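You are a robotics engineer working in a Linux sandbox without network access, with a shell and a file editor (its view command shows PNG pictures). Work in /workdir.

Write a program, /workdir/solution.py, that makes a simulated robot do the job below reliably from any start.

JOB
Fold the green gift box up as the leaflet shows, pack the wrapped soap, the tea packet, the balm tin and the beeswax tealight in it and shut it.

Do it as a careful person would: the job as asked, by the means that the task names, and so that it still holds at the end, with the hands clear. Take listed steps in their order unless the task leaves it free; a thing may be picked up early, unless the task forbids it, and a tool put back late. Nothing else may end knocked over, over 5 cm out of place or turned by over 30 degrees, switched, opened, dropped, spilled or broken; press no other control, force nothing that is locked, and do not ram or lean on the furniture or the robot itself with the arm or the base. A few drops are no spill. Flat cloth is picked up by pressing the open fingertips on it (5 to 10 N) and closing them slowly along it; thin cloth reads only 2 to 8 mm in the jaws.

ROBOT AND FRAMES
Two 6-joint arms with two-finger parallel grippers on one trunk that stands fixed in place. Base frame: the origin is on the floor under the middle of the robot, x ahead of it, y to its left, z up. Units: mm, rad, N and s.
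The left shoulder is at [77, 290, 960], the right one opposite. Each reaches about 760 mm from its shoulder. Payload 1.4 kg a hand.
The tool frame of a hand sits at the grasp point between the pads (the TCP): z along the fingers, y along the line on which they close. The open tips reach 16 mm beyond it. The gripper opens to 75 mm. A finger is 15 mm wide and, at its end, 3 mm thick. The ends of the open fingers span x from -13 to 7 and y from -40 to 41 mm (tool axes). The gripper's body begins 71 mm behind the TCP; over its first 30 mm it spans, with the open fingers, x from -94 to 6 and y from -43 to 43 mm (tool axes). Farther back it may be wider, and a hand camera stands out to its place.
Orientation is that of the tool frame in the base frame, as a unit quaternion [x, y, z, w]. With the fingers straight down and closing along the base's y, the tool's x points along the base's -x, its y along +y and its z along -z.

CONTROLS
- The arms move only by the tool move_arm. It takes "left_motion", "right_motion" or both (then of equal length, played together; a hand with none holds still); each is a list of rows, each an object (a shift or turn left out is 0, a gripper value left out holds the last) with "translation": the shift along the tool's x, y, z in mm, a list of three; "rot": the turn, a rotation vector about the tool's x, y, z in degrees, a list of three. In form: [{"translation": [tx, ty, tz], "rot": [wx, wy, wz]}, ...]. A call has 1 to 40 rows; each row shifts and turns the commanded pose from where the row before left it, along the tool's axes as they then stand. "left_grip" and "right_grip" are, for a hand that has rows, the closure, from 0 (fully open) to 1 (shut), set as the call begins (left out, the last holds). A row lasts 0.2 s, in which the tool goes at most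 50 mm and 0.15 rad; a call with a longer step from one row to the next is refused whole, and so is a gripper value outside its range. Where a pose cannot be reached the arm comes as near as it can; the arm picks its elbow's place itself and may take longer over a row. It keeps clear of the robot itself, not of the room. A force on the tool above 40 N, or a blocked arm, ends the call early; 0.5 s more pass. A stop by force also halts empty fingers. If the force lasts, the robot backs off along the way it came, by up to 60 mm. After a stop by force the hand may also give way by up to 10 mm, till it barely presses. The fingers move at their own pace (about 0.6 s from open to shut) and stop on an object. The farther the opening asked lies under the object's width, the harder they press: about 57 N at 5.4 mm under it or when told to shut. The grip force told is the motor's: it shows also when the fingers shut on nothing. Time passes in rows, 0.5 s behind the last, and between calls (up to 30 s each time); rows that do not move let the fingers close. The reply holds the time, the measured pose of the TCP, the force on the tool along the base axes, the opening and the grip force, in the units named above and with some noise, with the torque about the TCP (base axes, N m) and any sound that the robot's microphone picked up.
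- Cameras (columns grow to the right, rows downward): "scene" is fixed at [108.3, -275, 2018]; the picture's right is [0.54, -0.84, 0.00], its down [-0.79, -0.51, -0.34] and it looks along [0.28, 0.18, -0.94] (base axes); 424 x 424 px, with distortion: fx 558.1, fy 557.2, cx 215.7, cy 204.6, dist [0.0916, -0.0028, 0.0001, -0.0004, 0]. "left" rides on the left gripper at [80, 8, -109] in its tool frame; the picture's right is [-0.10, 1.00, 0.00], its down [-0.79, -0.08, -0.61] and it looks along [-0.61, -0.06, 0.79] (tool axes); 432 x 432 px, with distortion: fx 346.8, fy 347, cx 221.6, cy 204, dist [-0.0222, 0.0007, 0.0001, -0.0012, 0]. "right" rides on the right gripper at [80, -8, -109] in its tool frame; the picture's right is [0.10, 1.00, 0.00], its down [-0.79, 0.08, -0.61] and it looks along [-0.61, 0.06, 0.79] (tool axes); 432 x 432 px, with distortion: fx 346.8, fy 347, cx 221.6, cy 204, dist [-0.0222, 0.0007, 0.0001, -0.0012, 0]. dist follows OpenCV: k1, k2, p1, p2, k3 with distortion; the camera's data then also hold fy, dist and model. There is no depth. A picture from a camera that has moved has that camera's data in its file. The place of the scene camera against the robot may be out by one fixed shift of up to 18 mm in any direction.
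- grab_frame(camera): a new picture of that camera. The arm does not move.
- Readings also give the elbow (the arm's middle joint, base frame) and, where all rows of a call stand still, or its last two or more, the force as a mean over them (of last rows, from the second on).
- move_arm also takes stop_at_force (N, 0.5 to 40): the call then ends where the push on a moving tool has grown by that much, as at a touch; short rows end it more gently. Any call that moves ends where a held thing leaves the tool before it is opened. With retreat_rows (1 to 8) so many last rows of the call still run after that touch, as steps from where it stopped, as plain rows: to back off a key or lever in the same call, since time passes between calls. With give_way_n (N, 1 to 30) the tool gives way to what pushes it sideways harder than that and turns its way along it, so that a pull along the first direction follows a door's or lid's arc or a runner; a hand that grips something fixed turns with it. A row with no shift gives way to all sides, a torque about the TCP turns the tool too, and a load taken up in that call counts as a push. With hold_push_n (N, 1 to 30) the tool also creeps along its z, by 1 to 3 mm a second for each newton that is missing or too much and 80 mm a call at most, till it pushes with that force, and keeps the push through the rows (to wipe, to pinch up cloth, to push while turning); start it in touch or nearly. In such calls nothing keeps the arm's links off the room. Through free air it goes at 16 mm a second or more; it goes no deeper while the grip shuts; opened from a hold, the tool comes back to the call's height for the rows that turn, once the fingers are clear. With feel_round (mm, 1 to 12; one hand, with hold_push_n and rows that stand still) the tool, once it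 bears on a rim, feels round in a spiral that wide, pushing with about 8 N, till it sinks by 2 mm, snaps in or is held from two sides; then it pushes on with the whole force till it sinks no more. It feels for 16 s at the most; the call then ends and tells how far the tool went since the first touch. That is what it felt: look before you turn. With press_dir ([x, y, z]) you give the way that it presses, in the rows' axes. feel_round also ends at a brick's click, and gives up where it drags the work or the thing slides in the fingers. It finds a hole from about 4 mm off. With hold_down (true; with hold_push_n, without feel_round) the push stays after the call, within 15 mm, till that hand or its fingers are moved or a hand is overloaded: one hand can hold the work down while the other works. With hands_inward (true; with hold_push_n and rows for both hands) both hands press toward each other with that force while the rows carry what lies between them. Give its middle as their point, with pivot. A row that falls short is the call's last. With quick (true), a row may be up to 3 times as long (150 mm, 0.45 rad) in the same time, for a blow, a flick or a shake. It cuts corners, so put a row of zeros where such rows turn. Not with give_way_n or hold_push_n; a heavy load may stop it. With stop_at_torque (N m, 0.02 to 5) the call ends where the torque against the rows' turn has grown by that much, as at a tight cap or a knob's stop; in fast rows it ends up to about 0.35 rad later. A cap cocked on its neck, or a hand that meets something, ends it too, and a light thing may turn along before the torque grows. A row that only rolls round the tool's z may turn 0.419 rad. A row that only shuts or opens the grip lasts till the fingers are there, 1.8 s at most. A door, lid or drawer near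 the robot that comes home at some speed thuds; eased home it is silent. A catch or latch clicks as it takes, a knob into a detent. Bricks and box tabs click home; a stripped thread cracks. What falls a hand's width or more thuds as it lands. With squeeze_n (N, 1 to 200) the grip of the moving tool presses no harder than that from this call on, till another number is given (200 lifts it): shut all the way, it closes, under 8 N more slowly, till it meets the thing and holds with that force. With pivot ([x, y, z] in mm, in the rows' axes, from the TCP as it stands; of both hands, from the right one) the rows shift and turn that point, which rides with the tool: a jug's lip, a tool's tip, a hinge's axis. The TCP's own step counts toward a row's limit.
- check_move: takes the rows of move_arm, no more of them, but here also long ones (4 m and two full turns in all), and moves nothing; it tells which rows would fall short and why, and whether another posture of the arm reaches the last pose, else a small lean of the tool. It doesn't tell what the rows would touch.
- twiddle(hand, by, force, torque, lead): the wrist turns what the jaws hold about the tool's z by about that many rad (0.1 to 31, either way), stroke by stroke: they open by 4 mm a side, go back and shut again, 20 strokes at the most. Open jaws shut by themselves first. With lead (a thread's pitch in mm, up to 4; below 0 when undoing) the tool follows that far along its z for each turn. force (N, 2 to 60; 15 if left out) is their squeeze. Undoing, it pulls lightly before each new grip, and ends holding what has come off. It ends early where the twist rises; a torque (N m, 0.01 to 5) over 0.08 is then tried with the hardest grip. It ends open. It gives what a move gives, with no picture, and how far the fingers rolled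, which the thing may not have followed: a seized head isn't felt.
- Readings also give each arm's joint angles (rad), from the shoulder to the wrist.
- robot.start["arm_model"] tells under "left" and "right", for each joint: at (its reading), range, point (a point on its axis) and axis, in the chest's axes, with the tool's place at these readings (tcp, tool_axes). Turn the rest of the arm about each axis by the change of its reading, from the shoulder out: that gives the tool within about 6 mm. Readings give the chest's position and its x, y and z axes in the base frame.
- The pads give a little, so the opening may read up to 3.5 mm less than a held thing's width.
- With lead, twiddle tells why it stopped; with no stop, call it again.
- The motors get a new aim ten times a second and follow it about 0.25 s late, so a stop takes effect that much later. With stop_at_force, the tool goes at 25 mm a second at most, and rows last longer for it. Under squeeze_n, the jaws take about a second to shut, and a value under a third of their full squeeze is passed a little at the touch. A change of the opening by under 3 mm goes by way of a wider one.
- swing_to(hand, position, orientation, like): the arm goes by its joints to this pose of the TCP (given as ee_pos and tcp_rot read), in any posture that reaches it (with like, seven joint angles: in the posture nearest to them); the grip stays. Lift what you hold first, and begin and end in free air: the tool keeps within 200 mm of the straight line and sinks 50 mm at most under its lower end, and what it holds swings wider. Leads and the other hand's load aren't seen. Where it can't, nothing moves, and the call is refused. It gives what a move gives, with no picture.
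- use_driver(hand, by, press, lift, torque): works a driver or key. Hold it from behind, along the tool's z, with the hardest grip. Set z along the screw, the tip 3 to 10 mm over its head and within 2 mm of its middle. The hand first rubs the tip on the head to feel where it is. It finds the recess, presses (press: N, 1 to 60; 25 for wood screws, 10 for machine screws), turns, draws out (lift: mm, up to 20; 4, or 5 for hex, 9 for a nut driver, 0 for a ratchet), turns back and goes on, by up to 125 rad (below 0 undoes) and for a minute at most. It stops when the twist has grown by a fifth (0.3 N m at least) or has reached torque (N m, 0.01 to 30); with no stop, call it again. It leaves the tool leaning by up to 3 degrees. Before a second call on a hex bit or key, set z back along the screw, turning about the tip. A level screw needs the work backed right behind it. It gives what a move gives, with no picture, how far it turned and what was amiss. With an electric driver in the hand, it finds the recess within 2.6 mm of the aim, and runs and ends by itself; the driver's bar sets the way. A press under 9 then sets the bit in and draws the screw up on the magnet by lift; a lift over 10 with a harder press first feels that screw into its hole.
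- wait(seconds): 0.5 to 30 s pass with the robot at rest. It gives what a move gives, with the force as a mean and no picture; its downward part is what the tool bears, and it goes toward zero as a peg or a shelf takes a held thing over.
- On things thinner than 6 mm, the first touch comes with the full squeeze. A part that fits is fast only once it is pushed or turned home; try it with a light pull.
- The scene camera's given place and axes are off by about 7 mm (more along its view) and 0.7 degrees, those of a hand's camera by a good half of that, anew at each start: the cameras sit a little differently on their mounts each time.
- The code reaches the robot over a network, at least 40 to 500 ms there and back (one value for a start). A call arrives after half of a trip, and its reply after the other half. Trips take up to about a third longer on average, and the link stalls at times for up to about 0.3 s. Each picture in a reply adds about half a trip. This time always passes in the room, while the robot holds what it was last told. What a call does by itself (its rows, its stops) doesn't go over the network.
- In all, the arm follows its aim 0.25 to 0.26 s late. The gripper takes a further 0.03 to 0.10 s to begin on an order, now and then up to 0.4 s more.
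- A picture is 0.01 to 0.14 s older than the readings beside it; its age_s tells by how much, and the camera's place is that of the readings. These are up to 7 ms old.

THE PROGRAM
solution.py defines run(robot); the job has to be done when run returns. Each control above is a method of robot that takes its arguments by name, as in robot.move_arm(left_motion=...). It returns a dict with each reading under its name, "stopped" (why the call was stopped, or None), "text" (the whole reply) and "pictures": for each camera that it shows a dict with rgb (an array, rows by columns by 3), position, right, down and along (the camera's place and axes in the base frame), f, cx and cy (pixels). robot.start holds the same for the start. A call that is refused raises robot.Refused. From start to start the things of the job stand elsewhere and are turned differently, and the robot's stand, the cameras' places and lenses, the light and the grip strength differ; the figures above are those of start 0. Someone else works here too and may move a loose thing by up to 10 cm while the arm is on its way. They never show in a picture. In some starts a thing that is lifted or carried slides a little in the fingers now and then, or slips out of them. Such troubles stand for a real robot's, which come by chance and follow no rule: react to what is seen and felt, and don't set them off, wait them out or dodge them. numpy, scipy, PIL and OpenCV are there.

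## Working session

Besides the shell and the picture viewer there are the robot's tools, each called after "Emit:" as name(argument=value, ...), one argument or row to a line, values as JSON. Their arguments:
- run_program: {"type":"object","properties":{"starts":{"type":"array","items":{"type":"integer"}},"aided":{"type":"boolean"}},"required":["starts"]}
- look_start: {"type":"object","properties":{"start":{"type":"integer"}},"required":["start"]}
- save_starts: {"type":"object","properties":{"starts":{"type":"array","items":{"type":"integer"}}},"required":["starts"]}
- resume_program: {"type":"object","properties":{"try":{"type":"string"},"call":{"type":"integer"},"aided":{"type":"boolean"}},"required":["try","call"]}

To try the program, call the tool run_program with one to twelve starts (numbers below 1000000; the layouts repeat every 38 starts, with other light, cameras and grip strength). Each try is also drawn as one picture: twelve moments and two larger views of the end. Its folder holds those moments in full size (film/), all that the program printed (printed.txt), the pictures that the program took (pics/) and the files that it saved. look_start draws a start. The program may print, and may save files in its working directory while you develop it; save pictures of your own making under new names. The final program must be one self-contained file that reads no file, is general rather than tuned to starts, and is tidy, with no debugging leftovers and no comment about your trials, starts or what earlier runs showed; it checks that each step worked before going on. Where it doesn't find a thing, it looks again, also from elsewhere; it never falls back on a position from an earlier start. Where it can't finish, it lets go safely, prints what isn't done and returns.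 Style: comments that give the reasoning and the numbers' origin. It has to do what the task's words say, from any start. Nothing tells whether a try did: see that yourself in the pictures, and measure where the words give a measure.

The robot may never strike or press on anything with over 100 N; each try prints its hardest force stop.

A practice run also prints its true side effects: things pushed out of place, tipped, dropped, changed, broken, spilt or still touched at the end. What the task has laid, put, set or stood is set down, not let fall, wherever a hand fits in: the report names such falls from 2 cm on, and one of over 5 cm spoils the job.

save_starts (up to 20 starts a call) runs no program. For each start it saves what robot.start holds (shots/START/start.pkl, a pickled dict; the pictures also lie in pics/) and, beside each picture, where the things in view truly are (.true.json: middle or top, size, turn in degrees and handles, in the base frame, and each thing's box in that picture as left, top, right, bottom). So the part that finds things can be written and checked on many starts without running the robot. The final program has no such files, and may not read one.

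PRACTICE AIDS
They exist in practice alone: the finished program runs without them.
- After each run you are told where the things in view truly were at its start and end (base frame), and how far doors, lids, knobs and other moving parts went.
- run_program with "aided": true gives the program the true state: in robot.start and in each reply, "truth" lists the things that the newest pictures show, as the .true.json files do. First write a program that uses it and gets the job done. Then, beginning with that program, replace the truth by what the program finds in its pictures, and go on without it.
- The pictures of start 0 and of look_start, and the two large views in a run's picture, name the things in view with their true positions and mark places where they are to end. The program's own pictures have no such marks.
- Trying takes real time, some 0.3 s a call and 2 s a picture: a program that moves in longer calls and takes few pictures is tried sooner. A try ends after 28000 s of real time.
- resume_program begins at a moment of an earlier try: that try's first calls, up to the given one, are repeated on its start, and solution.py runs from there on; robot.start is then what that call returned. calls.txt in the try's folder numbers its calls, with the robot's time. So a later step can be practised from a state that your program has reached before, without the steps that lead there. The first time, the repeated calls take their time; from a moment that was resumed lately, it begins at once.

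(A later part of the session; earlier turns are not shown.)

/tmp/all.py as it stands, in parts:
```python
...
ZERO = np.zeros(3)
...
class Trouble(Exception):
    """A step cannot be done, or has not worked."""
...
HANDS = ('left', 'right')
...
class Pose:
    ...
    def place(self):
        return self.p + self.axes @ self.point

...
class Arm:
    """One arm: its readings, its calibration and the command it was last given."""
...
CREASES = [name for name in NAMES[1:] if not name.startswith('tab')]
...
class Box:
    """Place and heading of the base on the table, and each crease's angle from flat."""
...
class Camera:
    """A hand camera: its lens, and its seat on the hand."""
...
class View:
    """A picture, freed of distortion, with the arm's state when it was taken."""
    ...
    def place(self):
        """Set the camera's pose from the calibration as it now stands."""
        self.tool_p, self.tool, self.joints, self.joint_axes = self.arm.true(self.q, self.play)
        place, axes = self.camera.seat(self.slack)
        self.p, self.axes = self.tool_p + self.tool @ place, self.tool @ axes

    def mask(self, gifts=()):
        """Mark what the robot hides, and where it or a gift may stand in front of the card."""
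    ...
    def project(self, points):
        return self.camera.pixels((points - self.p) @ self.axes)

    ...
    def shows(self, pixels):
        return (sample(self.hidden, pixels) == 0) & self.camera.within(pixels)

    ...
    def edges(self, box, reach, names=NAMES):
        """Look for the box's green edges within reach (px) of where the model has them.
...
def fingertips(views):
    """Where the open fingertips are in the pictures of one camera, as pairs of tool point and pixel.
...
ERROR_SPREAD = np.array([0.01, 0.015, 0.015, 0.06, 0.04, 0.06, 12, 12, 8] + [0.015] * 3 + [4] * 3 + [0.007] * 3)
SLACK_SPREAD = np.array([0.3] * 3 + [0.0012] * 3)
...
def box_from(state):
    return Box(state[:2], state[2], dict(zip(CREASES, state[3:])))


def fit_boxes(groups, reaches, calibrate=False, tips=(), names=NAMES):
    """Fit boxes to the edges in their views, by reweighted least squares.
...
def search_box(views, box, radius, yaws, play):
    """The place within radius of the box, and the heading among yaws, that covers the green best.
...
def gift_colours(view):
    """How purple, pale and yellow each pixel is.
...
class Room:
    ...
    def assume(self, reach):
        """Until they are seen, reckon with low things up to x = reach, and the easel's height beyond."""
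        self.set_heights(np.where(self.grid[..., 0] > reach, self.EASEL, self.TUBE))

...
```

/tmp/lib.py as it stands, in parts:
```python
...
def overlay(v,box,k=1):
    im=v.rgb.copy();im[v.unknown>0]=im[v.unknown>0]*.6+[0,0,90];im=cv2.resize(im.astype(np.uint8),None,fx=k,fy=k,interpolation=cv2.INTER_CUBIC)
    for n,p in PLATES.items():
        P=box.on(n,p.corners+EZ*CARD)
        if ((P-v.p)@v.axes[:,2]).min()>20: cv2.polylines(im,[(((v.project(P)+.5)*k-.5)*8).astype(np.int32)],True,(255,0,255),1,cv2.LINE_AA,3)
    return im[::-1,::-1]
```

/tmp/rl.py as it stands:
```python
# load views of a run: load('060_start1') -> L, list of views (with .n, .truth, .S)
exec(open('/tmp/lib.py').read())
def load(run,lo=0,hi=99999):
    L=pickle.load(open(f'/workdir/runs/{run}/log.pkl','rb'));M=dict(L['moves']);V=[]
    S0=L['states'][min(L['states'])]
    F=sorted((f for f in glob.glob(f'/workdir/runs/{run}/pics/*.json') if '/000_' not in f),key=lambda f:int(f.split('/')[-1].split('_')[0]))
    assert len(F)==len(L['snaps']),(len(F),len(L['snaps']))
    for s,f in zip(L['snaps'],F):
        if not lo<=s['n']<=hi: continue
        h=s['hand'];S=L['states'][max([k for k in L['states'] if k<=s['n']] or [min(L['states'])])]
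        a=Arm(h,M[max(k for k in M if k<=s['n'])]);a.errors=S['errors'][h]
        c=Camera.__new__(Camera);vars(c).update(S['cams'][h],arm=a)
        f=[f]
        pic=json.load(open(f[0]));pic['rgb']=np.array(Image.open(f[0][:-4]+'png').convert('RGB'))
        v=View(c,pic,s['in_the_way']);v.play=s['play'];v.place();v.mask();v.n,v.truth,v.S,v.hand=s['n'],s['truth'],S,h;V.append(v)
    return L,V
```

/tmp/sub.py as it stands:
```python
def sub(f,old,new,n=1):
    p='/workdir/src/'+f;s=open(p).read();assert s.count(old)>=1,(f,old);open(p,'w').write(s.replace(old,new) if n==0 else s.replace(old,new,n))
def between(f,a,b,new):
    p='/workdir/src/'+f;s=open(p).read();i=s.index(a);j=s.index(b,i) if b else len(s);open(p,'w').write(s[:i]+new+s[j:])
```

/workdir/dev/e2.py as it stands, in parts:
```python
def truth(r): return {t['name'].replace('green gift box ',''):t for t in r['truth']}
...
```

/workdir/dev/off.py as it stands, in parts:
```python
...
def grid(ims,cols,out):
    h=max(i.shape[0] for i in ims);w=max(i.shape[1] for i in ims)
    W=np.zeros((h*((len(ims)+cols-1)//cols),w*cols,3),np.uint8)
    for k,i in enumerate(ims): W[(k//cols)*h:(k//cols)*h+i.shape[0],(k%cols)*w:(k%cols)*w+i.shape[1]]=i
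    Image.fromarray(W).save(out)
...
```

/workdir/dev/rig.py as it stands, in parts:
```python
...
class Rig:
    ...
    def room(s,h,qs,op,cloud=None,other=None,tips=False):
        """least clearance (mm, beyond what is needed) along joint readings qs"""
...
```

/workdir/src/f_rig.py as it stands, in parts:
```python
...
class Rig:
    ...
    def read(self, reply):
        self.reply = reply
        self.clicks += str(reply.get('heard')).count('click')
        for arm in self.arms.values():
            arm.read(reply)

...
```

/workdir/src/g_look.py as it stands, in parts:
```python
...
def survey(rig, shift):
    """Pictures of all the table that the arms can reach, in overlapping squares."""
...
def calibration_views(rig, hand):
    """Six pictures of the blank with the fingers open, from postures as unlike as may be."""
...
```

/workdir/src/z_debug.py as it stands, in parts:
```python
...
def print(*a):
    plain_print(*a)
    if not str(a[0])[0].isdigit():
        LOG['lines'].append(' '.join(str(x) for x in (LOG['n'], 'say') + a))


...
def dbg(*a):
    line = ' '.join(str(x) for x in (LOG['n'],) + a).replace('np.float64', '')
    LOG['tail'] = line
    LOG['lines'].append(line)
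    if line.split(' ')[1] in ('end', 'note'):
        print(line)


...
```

View /tmp/m.png

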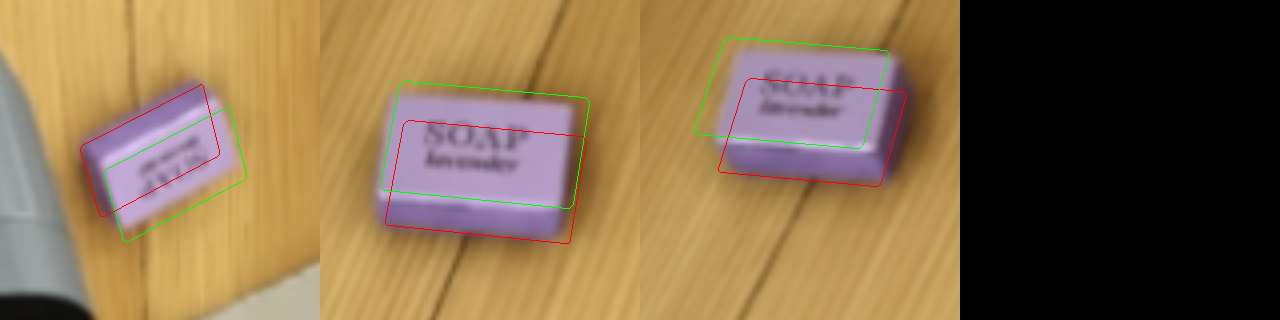

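```bash
cd /workdir; grep -H "calibrated" runs/06[0-5]_*/lines.txt | sed 's/runs.//; s/.lines.txt:/ /' | awk '{print $1,$4,$5,$6}' | column -c 200; cat src/b_arm.py | sed -n 1,140p
```

```text
# ---------------------------------------------------------------- the arms

HANDS = ('left', 'right')
OTHER = {'left': 'right', 'right': 'left'}
SIDE = {'left': 1.0, 'right': -1.0}

# Joints, links and ranges as robot.start["arm_model"] gives them. The third of
# the seven joint readings never moves. The first is kept from swinging back to the trunk.
MOVING = [0, 1, 3, 4, 5, 6]
Q_MIN = np.array([-1.4, -1.536, 0.24, -1.536, 0.035, -2.059])
Q_MAX = np.array([1.62, 2.059, 3.054, 1.536, 3.107, 2.059])
UPPER_ARM, FOREARM, CRANK = 264.0, np.hypot(245, 60), np.arctan2(245, 60) - np.pi / 2
WRIST = np.array([44, 0, 166.3])  # the TCP seen from the wrist, tool axes
TIP = np.array([0, 0, 16.0])

# How the joints give, from comparing commands, readings and pictures: the
# motors' stiffness (N m/rad), the lag that friction leaves behind a command,
# the play between motor and link, and the links' sag (rad per N m of weight).
STIFFNESS = np.array([80, 80, 80, 10, 10, 10.0])
LAG = np.array([8, 22, 18, 15, 16, 16]) * 1e-3
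PLAY = np.array([0.2, 0.1, 0.02, 0.05, 0.13, 0.11]) * DEG
SAG = np.array([0, 0.05, 0, 0.4, 0.3, 0]) * DEG


def shoulder(hand):
    return np.array([60, 300 * SIDE[hand], 960.0])


def forward(hand, q):
    """TCP, tool axes, and a point on each joint's axis with its direction."""
    side = SIDE[hand]
    plane = turn(-side * q[0] * EZ)
    pitch = q[1] + q[2] + q[3]
    points = [shoulder(hand)]
    for length, angle in ((20, np.pi / 2), (UPPER_ARM, q[1]), (FOREARM, q[1] + q[2] + CRANK), (74, pitch)):
        points.append(points[-1] + length * (plane[:, 0] * np.sin(angle) + EZ * np.cos(angle)))
    pitched = plane @ turn(pitch * EY)
    tool = pitched @ turn(-side * (q[4] - np.pi / 2) * EX) @ turn(-side * q[5] * EZ)
    axes = [-side * EZ, plane[:, 1], plane[:, 1], plane[:, 1], -side * pitched[:, 0], -side * tool[:, 2]]
    return points[-1] + tool @ WRIST, tool, np.array(points + points[-1:]), np.array(axes)


def inverse(hand, p, tool):
    """Joint angles for one pose or an array of poses (elbow up).

    Also gives the reach left over (in 100 mm) and the joints' points and axes.
    """
    side, origin = SIDE[hand], shoulder(hand)
    wrist = p - tool @ WRIST - origin
    yaw = np.arctan2(wrist[..., 1], wrist[..., 0])
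    out = np.stack([np.cos(yaw), np.sin(yaw), 0 * yaw], -1)
    across = np.stack([-np.sin(yaw), np.cos(yaw), 0 * yaw], -1)
    m0, m1, m2 = (out[..., None] * tool).sum(-2), (across[..., None] * tool).sum(-2), tool[..., 2, :]
    swing = np.arcsin(np.clip(-m1[..., 2], -1, 1))
    pitch = np.arctan2(m0[..., 2], m2[..., 2]) % (2 * np.pi)
    c, s = np.cos(pitch), np.sin(pitch)
    roll = np.arctan2(np.cos(swing) * m1[..., 0] + np.sin(swing) * (s * m0[..., 0] + c * m2[..., 0]),
                      c * m0[..., 0] - s * m2[..., 0])
    r, z = np.hypot(wrist[..., 0], wrist[..., 1]) - 20 - 74 * s, wrist[..., 2] - 74 * c
    span = np.hypot(r, z)
    elbow = np.arccos(np.clip((span ** 2 - UPPER_ARM ** 2 - FOREARM ** 2) / (2 * UPPER_ARM * FOREARM), -1, 1))
    lift = np.arctan2(r, z) - np.arctan2(FOREARM * np.sin(elbow), UPPER_ARM + FOREARM * np.cos(elbow))
    q = np.stack([-side * yaw, lift, elbow - CRANK, pitch - lift - elbow + CRANK,
                  np.pi / 2 - side * swing, -side * roll], -1)

    def along(angle):
        return out * np.sin(angle)[..., None] + EZ * np.cos(angle)[..., None]

    points = np.stack([0 * out, 20 * out, 20 * out + UPPER_ARM * along(lift),
                       wrist - 74 * along(pitch), wrist, wrist], -2) + origin
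    axes = np.stack([0 * out - side * EZ, across, across, across,
                     -side * along(pitch + np.pi / 2), -side * tool[..., 2]], -2)
    return q, (512 - span) / 100, points, axes


def weight_torques(hand, q):
    """Torque of the arm's own weight on each joint (N m); masses fitted to the sag."""
    _, tool, points, axes = forward(hand, q)
    masses = np.array([1.47, 0.98, 0.47, 0.4, 0.75]) * 9.81e-3
    centres = np.vstack([(points[1:4] + points[2:5]) / 2, points[4] + tool[:, 2] * 20, points[4] + tool @ [5, 0, 80]])
    levers = centres[None] - points[:, None]
    carried = np.arange(1, 6)[None] >= np.arange(6)[:, None]
    return ((levers[..., 0] * axes[:, 1:2] - levers[..., 1] * axes[:, :1]) * carried) @ masses


def strain(levers, axes, lead):
    """Share of the allowed lead of the command over the joints that a push uses.

    The robot calls the arm blocked when the wrist's pitch trails by about 0.13
    rad, another joint by 0.18 rad or the tool by 140 mm; friction takes its part.
    """
    shift = np.linalg.norm((levers * lead[..., None]).sum(-2), axis=-1)
    twist = np.linalg.norm((axes * lead[..., None]).sum(-2), axis=-1)
    return np.max([np.abs(lead[..., 3]) / 0.108, np.abs(lead).max(-1) / 0.15, shift / 102, twist / 0.29], 0)


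def strongest_press(place, points, axes, way):
    """The hardest that the arm can press one way at a place of its tool (N); takes arrays too."""
    levers = np.cross(axes, place[..., None, :] - points)
    return 1 / strain(levers, axes, levers @ way / 1000 / STIFFNESS)


@cache
def hand_balls(hand, opening):
    """The hand as balls (x, y, z, radius) in the tool frame."""
    parts = [((-12, 0, -72, 20), (-80, 0, -72, 20), 4), ((-44, 0, -100, 32), (-44, 0, -166, 32), 4),
             ((88, 8 * SIDE[hand], -120, 22),) * 2 + (1,), ((62, 6 * SIDE[hand], -122, 10), (0, 0, -122, 10), 4)]
    for k in (1, -1):
        parts += [((0, k * (opening / 2 + 2), 11, 5), (-3, k * (opening / 2 + 7), -45, 12), 6),
                  ((-12, k * (opening / 2 + 3), 2, 5), (-88, k * (opening / 2 + 10), -58, 14), 7),
                  ((-12, k * 44, -72, 18), (-84, k * 44, -72, 18), 4)]
    return np.vstack([np.linspace(*part) for part in parts])


# The fingers' ends are there to touch the card and the table; all else keeps off.
ENDS = hand_balls('left', 0)[:, 2] >= -15
# The balls that follow the hand's: wrist motor, wrist, forearm, upper arm.
ARM_RADII = [34] * 2 + [34] * 3 + [36, 34, 36, 42, 48, 57, 57] + [42, 44, 54, 59, 62]
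MOTOR, UPPER = len(ENDS) + 1, len(ENDS) + 12
OUTERMOST = [4, 6, 8, 10, 13, 18, 22, 25, 26, 29, 30, 35, 39, 42, 43, 46, 47, 48, *range(49, 64, 2)]


def ball_gap(a, b):
    return (cdist(a[:, :3], b[:, :3]) - a[:, 3:] - b[:, 3]).min()


class Pose:
    """Where a point of the tool is to be, with what axes, and how it is to push."""

    def __init__(self, place, axes, point=TIP, force=ZERO, second=None):
        self.axes, self.point = axes, np.asarray(point, float)
        self.p = np.asarray(place, float) - axes @ self.point
        self.pushes = [(self.point, force)] + ([second] if second else [])

    @property
    def place(self):
        return self.p + self.axes @ self.point

    def moved(self, shift):
        return Pose(self.place + shift, self.axes, self.point)bash: column: command not found
```

```bash
cd /workdir; python3 - <<'E'
exec(open('/tmp/rl.py').read())
L,V=load('065_start69',0,42)
S=V[0].S;box=box_from(S['box'])
spread = np.r_[30, 30, 5, [1] * len(CREASES)]
(b,_,sh),=fit_boxes([(box,spread,V)],(4,3,3))
print(sh,b.p,b.yaw)
ims=[]
for v in V:
    m=v.edges(b,3)[1]
    print(v.n,v.hand,len(m),'%.2f'%((abs(m)<1.5).sum()/(len(m)+1)),v.slack/SLACK_SPREAD)
    if len(m)>30: ims.append(overlay(v,b))
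grid([cv2.resize(i,None,fx=.75,fy=.75,interpolation=cv2.INTER_AREA) for i in ims],5)
E
```

```text
0.7542573830566932 [ 454.24 -372.31  730.  ] 19.019109824935065
2 left 0 0.00 [0. 0. 0. 0. 0. 0.]
3 right 305 0.80 [ 0.39  0.3  -0.28  0.    0.28 -0.57]
5 left 0 0.00 [0. 0. 0. 0. 0. 0.]
6 right 325 0.93 [ 0.56 -0.21 -0.09  0.26  0.99  0.95]
8 left 0 0.00 [0. 0. 0. 0. 0. 0.]
9 right 211 0.93 [ 0.51  0.02 -0.02 -0.22  0.85  0.46]
11 left 0 0.00 [0. 0. 0. 0. 0. 0.]
12 right 221 0.96 [-0.62  0.61 -0.28 -1.02 -1.28 -0.56]
14 left 0 0.00 [0. 0. 0. 0. 0. 0.]
15 right 217 0.99 [ 0.29  0.45 -0.35 -0.71 -0.07 -0.03]
18 right 298 0.81 [-0.33  0.38  0.38 -0.22 -0.15 -0.5 ]
20 right 205 0.71 [-0.16  0.3   1.08  0.08  0.52 -0.03]
22 right 230 0.99 [-0.19 -0.12  0.4  -0.11 -0.1   0.6 ]
25 right 309 0.80 [-0.41  0.06 -0.25  0.81 -0.55 -0.74]
27 right 306 0.79 [ 0.64 -0.63 -0.21  0.7   0.88  0.65]
29 right 146 0.98 [-0.76  0.28 -0.18 -0.34 -0.8  -0.08]
32 left 309 0.62 [ 0.19 -0.18  0.32  0.29  0.17 -0.31]
34 left 300 0.45 [ 0.54  0.46  0.19 -1.27  0.45  0.11]
36 left 320 0.58 [-0.07  0.26  0.23 -0.44  0.21 -0.04]
38 left 293 0.57 [ 0.47 -0.27  0.37  0.85  0.9  -0.08]
40 left 378 0.72 [-0.12 -0.17  0.09  0.21 -0.02  0.19]
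42 left 255 0.46 [-0.06  0.83 -0.18 -1.63  0.06 -0.89]
```

View /tmp/m.png

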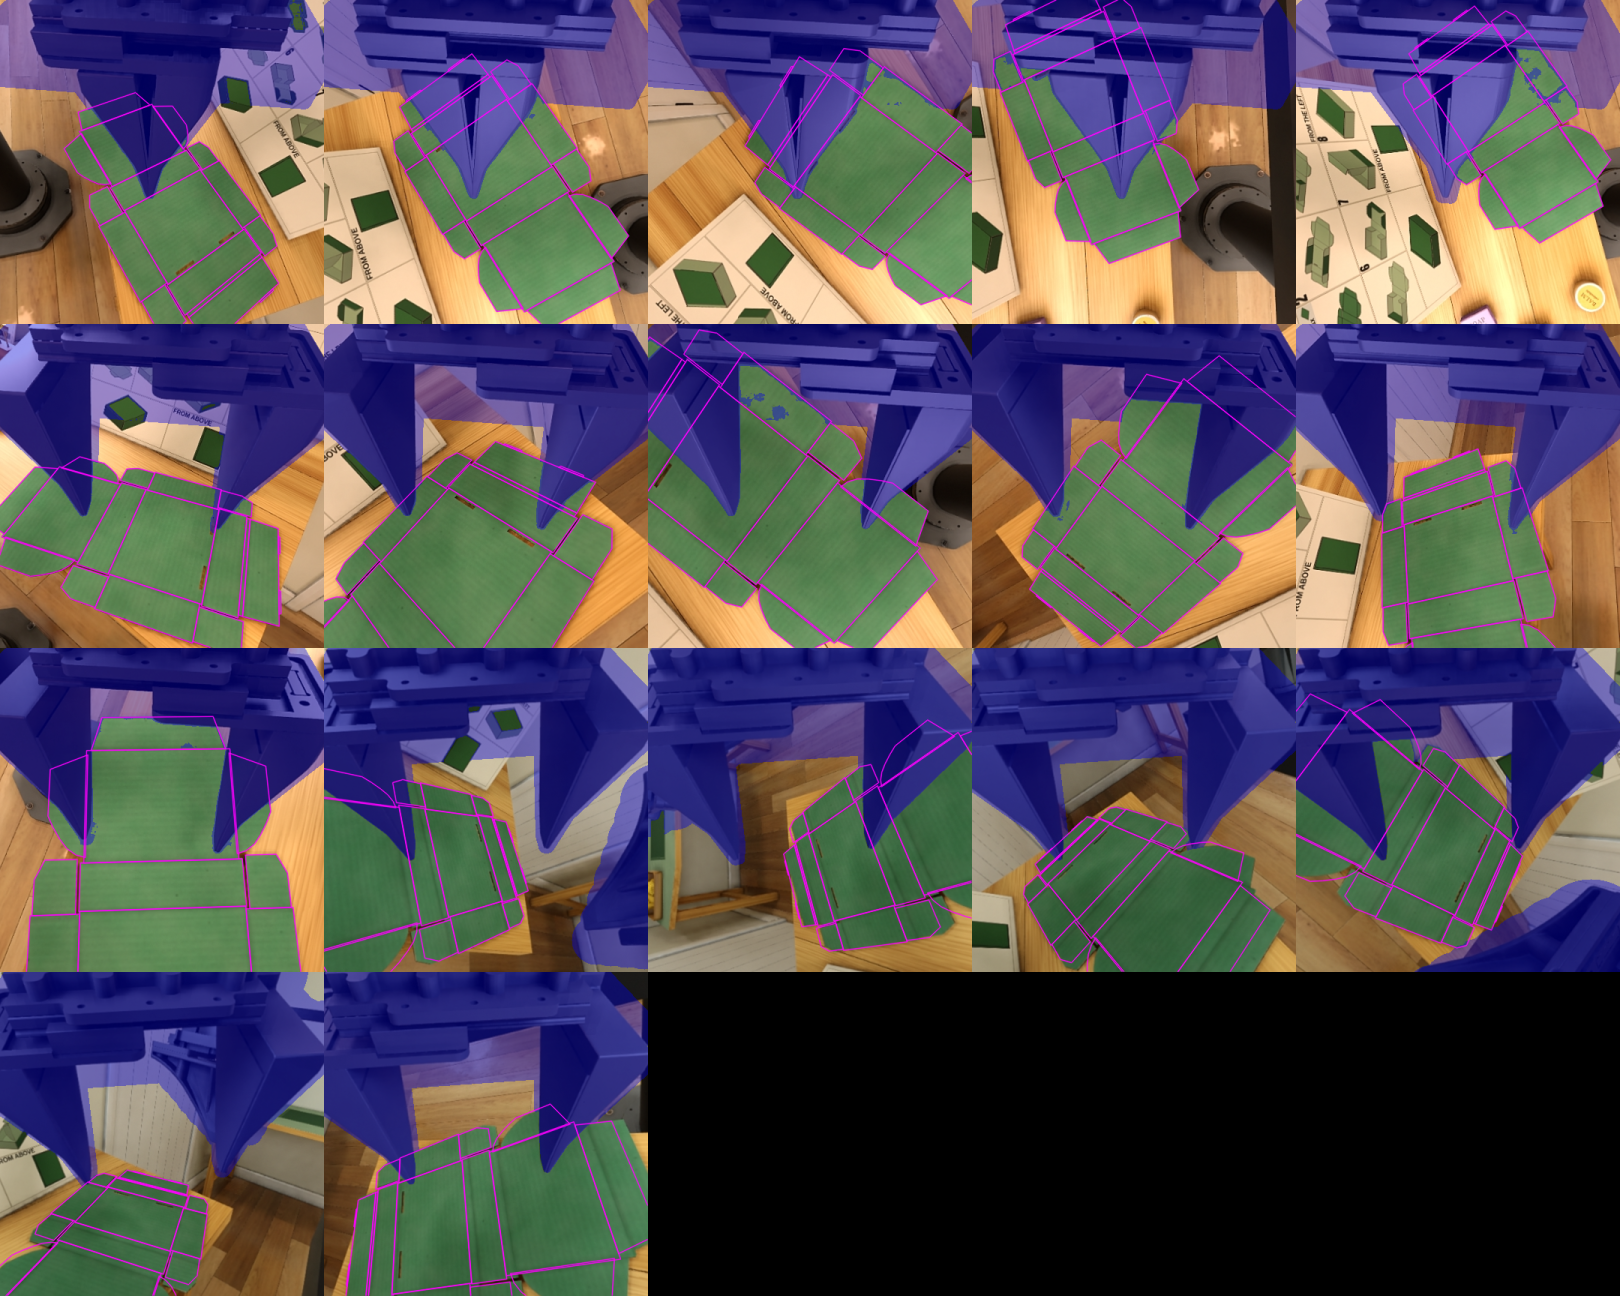

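```bash
cd /workdir; grep -H "calibrated" runs/06[0-5]_*/lines.txt | sed 's/runs.//; s/.lines.txt:/ /' | awk '{printf "%s %s | ", $1,$4}'; echo; cat > /tmp/cal.py <<'E'
exec(open('/tmp/rl.py').read())
def calviews(run):
    """calibration views, rebuilt with zero errors; arms shared"""
    L=pickle.load(open(f'/workdir/runs/{run}/log.pkl','rb'));M=dict(L['moves']);V=[]
    F=sorted((f for f in glob.glob(f'/workdir/runs/{run}/pics/*.json') if '/000_' not in f),key=lambda f:int(f.split('/')[-1].split('_')[0]))
    n=int([l for l in L['lines'] if ' calibrated ' in l][0].split()[0])
    co=[l for l in L['lines'] if ' coarse ' in l][0].replace('[',' ').replace(']',' ').split()
    A={};C={}
    for s,f in zip(L['snaps'],F):
        if s['n']>n: break
        h=s['hand'];r=M[max(k for k in M if k<=s['n'])]
        pic=json.load(open(f));pic['rgb']=np.array(Image.open(f[:-4]+'png').convert('RGB'))
        if h not in A:
            A[h]=Arm(h,r);C[h]=Camera(A[h],pic)
        A[h].read(r)
        v=View(C[h],pic,s['in_the_way']);v.play=s['play'];v.opening=s['opening'];v.place();v.mask();v.n,v.truth,v.hand=s['n'],s['truth'],h;V.append(v)
    return A,V,Box([float(co[2]),float(co[3])],float(co[5])),L
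def shares(V,b):
    out={}
    for h in HANDS:
        m=np.concatenate([v.edges(b,3)[1] for v in V if v.hand==h]);out[h]=round((abs(m)<1.5).sum()/(len(m)+10),2)
    return out
spread = np.r_[30, 30, 5, [1] * len(CREASES)]
E
python3 - <<'E'
exec(open('/tmp/cal.py').read())
for run in sorted(glob.glob('/workdir/runs/06[45]_*')):
    run=run.split('/')[-1]
    A,V,b0,L=calviews(run);t=time.time()
    (b,_,sh),=fit_boxes([(b0,spread,V)],(40, 40, 30, 30, 20, 15, 10, 6, 4, 3, 3), True)
    print(run,'%.2f'%sh,shares(V,b),'%.1fs'%(time.time()-t),A['left'].errors[3:9],A['right'].errors[3:9])
E
```

```text
060_start1 0.83 | 060_start3 0.85 | 060_start5 0.84 | 060_start7 0.81 | 061_start13 0.85 | 061_start5 0.83 | 061_start7 0.81 | 061_start8 0.82 | 062_start1 0.82 | 062_start3 0.85 | 062_start5 0.84 | 062_start8 0.82 | 063_start0 0.85 | 063_start10 0.87 | 063_start11 0.87 | 063_start12 0.83 | 063_start13 0.87 | 063_start14 0.85 | 063_start15 0.86 | 063_start2 0.87 | 063_start4 0.89 | 063_start6 0.82 | 063_start7 0.82 | 063_start9 0.84 | 064_start54 0.89 | 064_start55 0.82 | 064_start56 0.88 | 064_start57 0.84 | 064_start58 0.85 | 064_start59 0.85 | 064_start60 0.89 | 064_start61 0.88 | 064_start62 0.83 | 064_start63 0.82 | 064_start64 0.88 | 064_start65 0.82 | 065_start100 0.83 | 065_start101 0.81 | 065_start66 0.85 | 065_start67 0.71 | 065_start68 0.86 | 065_start69 0.71 | 065_start70 0.80 | 065_start71 0.81 | 065_start72 0.85 | 065_start73 0.83 | 065_start74 0.85 | 065_start75 0.87 | 
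064_start54 0.89 {'left': np.float64(0.84), 'right': np.float64(0.91)} 1.2s [-0.05 -0.01 -0.02 -7.44 -1.06  1.36] [ 0.04  0.01 -0.02  8.55 -0.01 -6.16]
064_start55 0.81 {'left': np.float64(0.84), 'right': np.float64(0.78)} 1.1s [ 0.02  0.04 -0.06  2.42 -1.73  2.07] [-0.03 -0.01 -0.01 -3.81  1.06 -1.71]
064_start56 0.87 {'left': np.float64(0.84), 'right': np.float64(0.89)} 1.1s [ 0.01 -0.03 -0.01  0.61  1.28  1.12] [ 0.01  0.03  0.05  0.76 -0.29 -4.23]
064_start57 0.83 {'left': np.float64(0.86), 'right': np.float64(0.8)} 1.2s [-0.08  0.02  0.   -3.81  2.48  7.04] [-0.09 -0.02  0.09 -3.11 -3.92  3.51]
064_start58 0.84 {'left': np.float64(0.8), 'right': np.float64(0.86)} 1.1s [-0.02 -0.02  0.02  1.12 -0.1   1.48] [-0.04 -0.   -0.05 -4.33  1.35 -1.62]
064_start59 0.85 {'left': np.float64(0.86), 'right': np.float64(0.84)} 1.2s [ 0.04  0.02 -0.   -2.28 -3.39  2.17] [ 0.05 -0.02 -0.02  4.84  2.32 -4.91]
064_start60 0.89 {'left': np.float64(0.86), 'right': np.float64(0.91)} 1.2s [ 0.03  0.04 -0.08 -0.05 -3.16  0.2 ] [ 0.04  0.02  0.05  3.61  2.32 -4.43]
064_start61 0.87 {'left': np.float64(0.89), 'right': np.float64(0.85)} 1.2s [-0.02 -0.    0.   -4.58  0.99  3.48] [-0.01 -0.03  0.09  3.29 -2.72 -4.05]
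064_start62 0.81 {'left': np.float64(0.81), 'right': np.float64(0.81)} 1.3s [-0.02  0.01  0.08  2.46  0.73  2.97] [-0.04  0.06 -0.04 -4.56  2.19 -0.22]
064_start63 0.81 {'left': np.float64(0.85), 'right': np.float64(0.78)} 1.2s [ 0.06  0.02 -0.02  1.   -1.41  1.7 ] [ 0.03 -0.02 -0.06 -1.51 -1.2  -2.64]
064_start64 0.88 {'left': np.float64(0.91), 'right': np.float64(0.86)} 1.1s [ 0.01 -0.02  0.05  2.32  1.38  0.12] [-0.04  0.01 -0.09 -6.06  0.91 -1.72]
064_start65 0.81 {'left': np.float64(0.82), 'right': np.float64(0.8)} 1.1s [ 0.04  0.05  0.03  6.74 -2.5   0.34] [-0.02  0.04 -0.04 -6.07  4.   -1.18]
065_start100 0.82 {'left': np.float64(0.83), 'right': np.float64(0.8)} 1.1s [-0.03  0.    0.07  1.53  0.44  4.39] [-0.04  0.06 -0.03 -3.76  2.59  0.23]
065_start101 0.80 {'left': np.float64(0.86), 'right': np.float64(0.75)} 1.1s [ 0.05  0.02 -0.02  0.68 -1.55  1.97] [ 0.03 -0.02 -0.07 -1.32 -1.01 -3.19]
065_start66 0.84 {'left': np.float64(0.78), 'right': np.float64(0.87)} 1.1s [ 0.02  0.06  0.03 -2.27  0.12  1.82] [ 0.02  0.02  0.04  3.29 -1.28 -4.3 ]
065_start67 0.71 {'left': np.float64(0.74), 'right': np.float64(0.68)} 1.0s [-0.    0.03  0.    6.29 -0.59  5.16] [-0.07  0.03 -0.   -8.79  2.69  1.32]
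065_start68 0.84 {'left': np.float64(0.88), 'right': np.float64(0.81)} 1.0s [ 0.05  0.03  0.01  4.86 -0.65  0.11] [-0.    0.01 -0.02 -5.05  1.42 -0.33]
065_start69 0.68 {'left': np.float64(0.44), 'right': np.float64(0.88)} 1.0s [ -0.13   0.01  -0.01 -18.82  22.17 -10.11] [  0.01  -0.03   0.04  16.43 -22.86  -1.91]
065_start70 0.79 {'left': np.float64(0.85), 'right': np.float64(0.75)} 1.0s [ 0.02 -0.04  0.03 10.97  4.5   6.43] [ -0.1    0.01   0.04 -16.44  -0.91   3.55]
065_start71 0.79 {'left': np.float64(0.85), 'right': np.float64(0.76)} 1.1s [-0.01  0.01 -0.04  0.56 -0.51  0.41] [-0.03  0.02  0.05 -3.54  0.87 -1.51]
065_start72 0.83 {'left': np.float64(0.83), 'right': np.float64(0.83)} 1.0s [-0.03  0.03  0.02 -1.44  0.82  2.47] [-0.04  0.03  0.06 -1.61 -0.56 -0.64]
065_start73 0.82 {'left': np.float64(0.79), 'right': np.float64(0.84)} 1.0s [-0.02  0.   -0.02 -7.21 -3.46  0.93] [ 0.07  0.04 -0.01 10.21  3.7  -3.69]
065_start74 0.85 {'left': np.float64(0.8), 'right': np.float64(0.87)} 1.0s [-0.    0.01 -0.05 -4.91 -2.31  0.37] [ 0.05  0.01  0.03  7.64  0.96 -3.54]
065_start75 0.87 {'left': np.float64(0.83), 'right': np.float64(0.88)} 1.0s [ 0.09  0.02  0.03  4.44 -0.14  1.09] [ 0.05  0.03  0.   -0.49  0.85 -5.7 ]
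```

```bash
cd /workdir; python3 - <<'E'
exec(open('/tmp/cal.py').read())
for run in ['065_start69','065_start67','065_start70']:
    A,V,b0,L=calviews(run);rng=np.random.default_rng(0)
    for k in range(8):
        for a in A.values(): a.errors=rng.normal(size=18)*ERROR_SPREAD*.7*(k>0)
        for v in V: v.slack=np.zeros(6)
        (b,_,sh),=fit_boxes([(b0,spread,V)],(40, 40, 30, 30, 20, 15, 10, 6, 4, 3, 3), True)
        print(run,'%.2f'%sh,shares(V,b),b.p[:2],A['left'].errors[3:9],A['right'].errors[3:9])
    print(V[-1].truth['box']['centre'])
E
```

```text
065_start69 0.68 {'left': np.float64(0.44), 'right': np.float64(0.88)} [ 454.99 -380.72] [ -0.13   0.01  -0.01 -18.82  22.17 -10.11] [  0.01  -0.03   0.04  16.43 -22.86  -1.91]
065_start69 0.51 {'left': np.float64(0.05), 'right': np.float64(0.88)} [ 455.59 -393.91] [  0.03   0.01  -0.03 -20.75  28.32   4.52] [  0.01  -0.03   0.04  18.26 -26.89  -2.22]
065_start69 0.85 {'left': np.float64(0.81), 'right': np.float64(0.88)} [ 451.38 -365.94] [ -0.11  -0.    -0.01 -14.48   3.5   10.57] [ 0.01 -0.03  0.04 12.66 -6.55 -2.55]
065_start69 0.56 {'left': np.float64(0.11), 'right': np.float64(0.88)} [ 438.79 -378.74] [ -0.12  -0.01   0.12   1.48  31.35 -11.94] [  0.01  -0.03   0.04  -1.28 -32.36  -1.67]
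065_start69 0.85 {'left': np.float64(0.81), 'right': np.float64(0.88)} [ 451.38 -365.94] [ -0.11  -0.    -0.01 -14.47   3.5   10.55] [ 0.01 -0.03  0.04 12.65 -6.55 -2.55]
065_start69 0.85 {'left': np.float64(0.81), 'right': np.float64(0.88)} [ 451.38 -365.94] [ -0.11  -0.    -0.01 -14.48   3.5   10.56] [ 0.01 -0.03  0.04 12.66 -6.55 -2.55]
065_start69 0.54 {'left': np.float64(0.06), 'right': np.float64(0.88)} [ 437.01 -375.6 ] [ 0.13 -0.04 -0.06  2.9  20.22  8.12] [  0.01  -0.03   0.04  -2.42 -21.72  -2.3 ]
065_start69 0.52 {'left': np.float64(0.06), 'right': np.float64(0.88)} [ 450.13 -384.4 ] [  0.05   0.01  -0.07 -12.65  27.92   8.17] [  0.01  -0.03   0.04  11.03 -28.02  -2.23]
[440.0, -364.0, 731.0]
065_start67 0.71 {'left': np.float64(0.74), 'right': np.float64(0.68)} [ 340.62 -168.16] [-0.    0.03  0.    6.29 -0.59  5.16] [-0.07  0.03 -0.   -8.79  2.69  1.32]
065_start67 0.71 {'left': np.float64(0.74), 'right': np.float64(0.68)} [ 340.62 -168.16] [-0.    0.03  0.    6.29 -0.59  5.15] [-0.07  0.03 -0.   -8.79  2.69  1.31]
065_start67 0.71 {'left': np.float64(0.74), 'right': np.float64(0.68)} [ 340.62 -168.16] [-0.    0.03  0.    6.29 -0.59  5.16] [-0.07  0.03 -0.   -8.79  2.69  1.33]
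065_start67 0.71 {'left': np.float64(0.74), 'right': np.float64(0.68)} [ 340.63 -168.16] [-0.    0.03  0.    6.29 -0.59  5.15] [-0.07  0.03 -0.   -8.79  2.69  1.31]
065_start67 0.71 {'left': np.float64(0.74), 'right': np.float64(0.68)} [ 340.62 -168.16] [-0.    0.03  0.    6.3  -0.59  5.15] [-0.07  0.03 -0.   -8.8   2.7   1.33]
065_start67 0.71 {'left': np.float64(0.74), 'right': np.float64(0.68)} [ 340.62 -168.16] [-0.    0.03  0.    6.29 -0.59  5.16] [-0.07  0.03 -0.   -8.79  2.69  1.32]
065_start67 0.68 {'left': np.float64(0.74), 'right': np.float64(0.68)} [ 340.32 -168.22] [-0.    0.03  0.    6.17 -0.59  5.21] [-0.08  0.03 -0.   -8.62  2.71  1.68]
065_start67 0.71 {'left': np.float64(0.74), 'right': np.float64(0.68)} [ 340.62 -168.16] [-0.    0.03  0.    6.29 -0.59  5.15] [-0.07  0.03 -0.   -8.79  2.69  1.32]
[335.0, -174.0, 731.0]
065_start70 0.79 {'left': np.float64(0.85), 'right': np.float64(0.75)} [ 524.19 -237.44] [ 0.02 -0.04  0.03 10.97  4.5   6.43] [ -0.1    0.01   0.04 -16.44  -0.91   3.55]
065_start70 0.79 {'left': np.float64(0.85), 'right': np.float64(0.75)} [ 524.19 -237.44] [ 0.02 -0.04  0.03 10.97  4.5   6.42] [ -0.1    0.01   0.04 -16.44  -0.91   3.55]
065_start70 0.79 {'left': np.float64(0.85), 'right': np.float64(0.75)} [ 524.19 -237.44] [ 0.02 -0.04  0.03 10.97  4.5   6.42] [ -0.1    0.01   0.04 -16.44  -0.91   3.55]
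065_start70 0.79 {'left': np.float64(0.85), 'right': np.float64(0.75)} [ 524.18 -237.44] [ 0.02 -0.04  0.03 10.97  4.5   6.41] [ -0.1    0.01   0.04 -16.44  -0.91   3.55]
065_start70 0.79 {'left': np.float64(0.85), 'right': np.float64(0.75)} [ 524.19 -237.44] [ 0.02 -0.04  0.03 10.97  4.5   6.43] [ -0.1    0.01   0.04 -16.44  -0.92   3.54]
065_start70 0.79 {'left': np.float64(0.85), 'right': np.float64(0.75)} [ 524.19 -237.44] [ 0.02 -0.04  0.03 10.97  4.5   6.42] [ -0.1    0.01   0.04 -16.44  -0.91   3.55]
065_start70 0.79 {'left': np.float64(0.85), 'right': np.float64(0.75)} [ 524.19 -237.44] [ 0.02 -0.04  0.03 10.97  4.5   6.42] [ -0.1    0.01   0.04 -16.44  -0.91   3.55]
065_start70 0.79 {'left': np.float64(0.85), 'right': np.float64(0.75)} [ 524.19 -237.44] [ 0.02 -0.04  0.03 10.97  4.5   6.42] [ -0.1    0.01   0.04 -16.44  -0.91   3.55]
[514.0, -241.0, 731.0]
```

```bash
cd /workdir; python3 - <<'E'
exec(open('/tmp/sub.py').read())
between('src/g_look.py','def get_bearings(rig):',"    rig.box = Box(rig.box.p, rig.box.yaw)\n",'''def calibrate(rig, views, close):
    """Fit the arms' errors and the blank's place together. Gives the share of its edges that lie where they should.

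    From far off the fit can lock on to wrong edges, so each arm is also begun from errors drawn at random.
    """
    spread, draws = np.r_[30, 30, 5, [1] * len(CREASES)], np.random.default_rng(0)

    def fit(box, errors, reaches, tips=()):
        for hand, arm in rig.arms.items():
            arm.errors = errors[hand]
        for view in views:
            view.slack = np.zeros(6)
        (box, _, share), = fit_boxes([(box, spread, views)], reaches, True, tips)
        return share, box, {hand: arm.errors for hand, arm in rig.arms.items()}

    best = 0, rig.box, dict.fromkeys(HANDS, np.zeros(18))
    for k, hand in enumerate(HANDS * 6):
        errors = {**best[2], hand: 0.7 * bool(k) * ERROR_SPREAD * draws.normal(size=18)}
        best = max(best, fit(rig.box, errors, (40, 40, 30, 30, 20, 15, 10, 6, 4, 3, 3)), key=lambda result: result[0])
    _, box, errors = fit(*best[1:], (6, 4, 3))
    for view in views:
        view.mask()
    share, rig.box, _ = fit(box, errors, (6, 4, 3, 3), [tip for own in close if own for tip in fingertips(own)])
    return share


def get_bearings(rig):
    """Find the blank, calibrate the arms on it, and map the table and the gifts."""
    for shift in (ZERO, np.array([-50, 60, 0]), np.array([50, -60, 0])):
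        wide = survey(rig, shift)
        rig.box, area = search_box(wide, Box([450, -100], 0), 400, range(0, 360, 10), 30)
        dbg('coarse', rig.box.p, rig.box.yaw, int(area))  #DBG
        if area < 40000:  # under half of the blank
            continue
        rig.room.assume(rig.box.p[0] + 140)
        close = [calibration_views(rig, hand) for hand in HANDS[::-1]]
        views = sum(close, wide)
        share = calibrate(rig, views, close)
        dbg('calibrated %.2f' % share, len(views))  #DBG
        if share > 0.62:  # a sound fit has 0.7 to 0.9 of its edges in place
            break
        for arm in rig.arms.values():
            arm.errors = np.zeros(18)
    else:
        raise Trouble('the flat box was not found')
''')
E
sed -n '/^def get_bearings/,/^def note_gift/p' src/g_look.py; cat >> /tmp/cal.py <<'E'
class R: pass
def calibrated(run):
    A,V,b0,L=calviews(run);rig=R();rig.arms=A;rig.box=b0
    close=[[v for v in V[10:] if v.hand==h] for h in HANDS]
    rig.share=calibrate(rig,V,close);rig.V=V;rig.L=L
    return rig
E
python3 - <<'E'
exec(open('/tmp/cal.py').read())
for run in ['065_start69','065_start73']:
    t=time.time();rig=calibrated(run);print(rig.share,shares(rig.V,rig.box),rig.box.p,time.time()-t)
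V=rig.V
ims=[];ims2=[]
for P in ([335,84,739.],[319,-3,739.]):
  n=0
  for v in V:
    px=v.project(np.array(P))
    if v.shows(px[None,None])[0,0] and n<8: 
        n+=1
        c=gift_colours(v)
        x,y=np.clip(px.astype(int),40,390)
        im=v.rgb.astype(np.uint8)[y-40:y+40,x-40:x+40]; cm=(c[y-40:y+40,x-40:x+40]*255).astype(np.uint8)
        ims.append(np.vstack([cv2.resize(im,None,fx=2,fy=2),cv2.resize(cm,None,fx=2,fy=2)]))
  print(n)
grid(ims,8)
E
```

```text
def get_bearings(rig):
    """Find the blank, calibrate the arms on it, and map the table and the gifts."""
    spread = np.r_[30, 30, 5, [1] * len(CREASES)]
    for shift in (ZERO, np.array([-50, 60, 0]), np.array([50, -60, 0])):
        wide = survey(rig, shift)
        rig.box, area = search_box(wide, Box([450, -100], 0), 400, range(0, 360, 10), 30)
        dbg('coarse', rig.box.p, rig.box.yaw, int(area))  #DBG
        if area < 40000:  # under half of the blank
            continue
        rig.room.assume(rig.box.p[0] + 140)
        close = {hand: calibration_views(rig, hand) for hand in HANDS[::-1]}
        views = wide + close['right'] + close['left']
        (box, _, share), = fit_boxes([(rig.box, spread, views)], (40, 40, 30, 30, 20, 15, 10, 6, 4, 3, 3), True)
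        for view in views:
            view.mask()
        tips = [tip for own in close.values() if own for tip in fingertips(own)]
        (rig.box, _, share), = fit_boxes([(box, spread, views)], (4, 3, 3), True, tips)
        dbg('calibrated %.2f' % share, len(views), len(tips), 'tips')  #DBG
        if share > 0.65:  # a sound fit has 0.8 to 0.9 of its edges in place
            break
        for arm in rig.arms.values():
            arm.errors = np.zeros(18)
    else:
        raise Trouble('the flat box was not found')
    rig.box = Box(rig.box.p, rig.box.yaw)
    rig.room.find_edges(views)
    for name in GIFT_SHAPES:
        note_gift(rig, name, views)
    rig.room.find_things(views, wide, rig.box, rig.gifts.values())
    missing = [name for name in GIFT_SHAPES if name not in rig.gifts]
    for name in missing:
        seek_gift(rig, name)
    if missing:
        rig.room.find_things(views, wide, rig.box, rig.gifts.values())


def note_gift(rig, name, views, middle=None, reach=0):Traceback (most recent call last):
  File "<stdin>", line 2, in <module>
  File "<string>", line 4, in between
FileNotFoundError: [Errno 2] No such file or directory: '/workdir/src/src/g_look.py'
Traceback (most recent call last):
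  File "<stdin>", line 3, in <module>
  File "<string>", line 28, in calibrated
NameError: name 'calibrate' is not defined. Did you mean: 'calibrated'?
```

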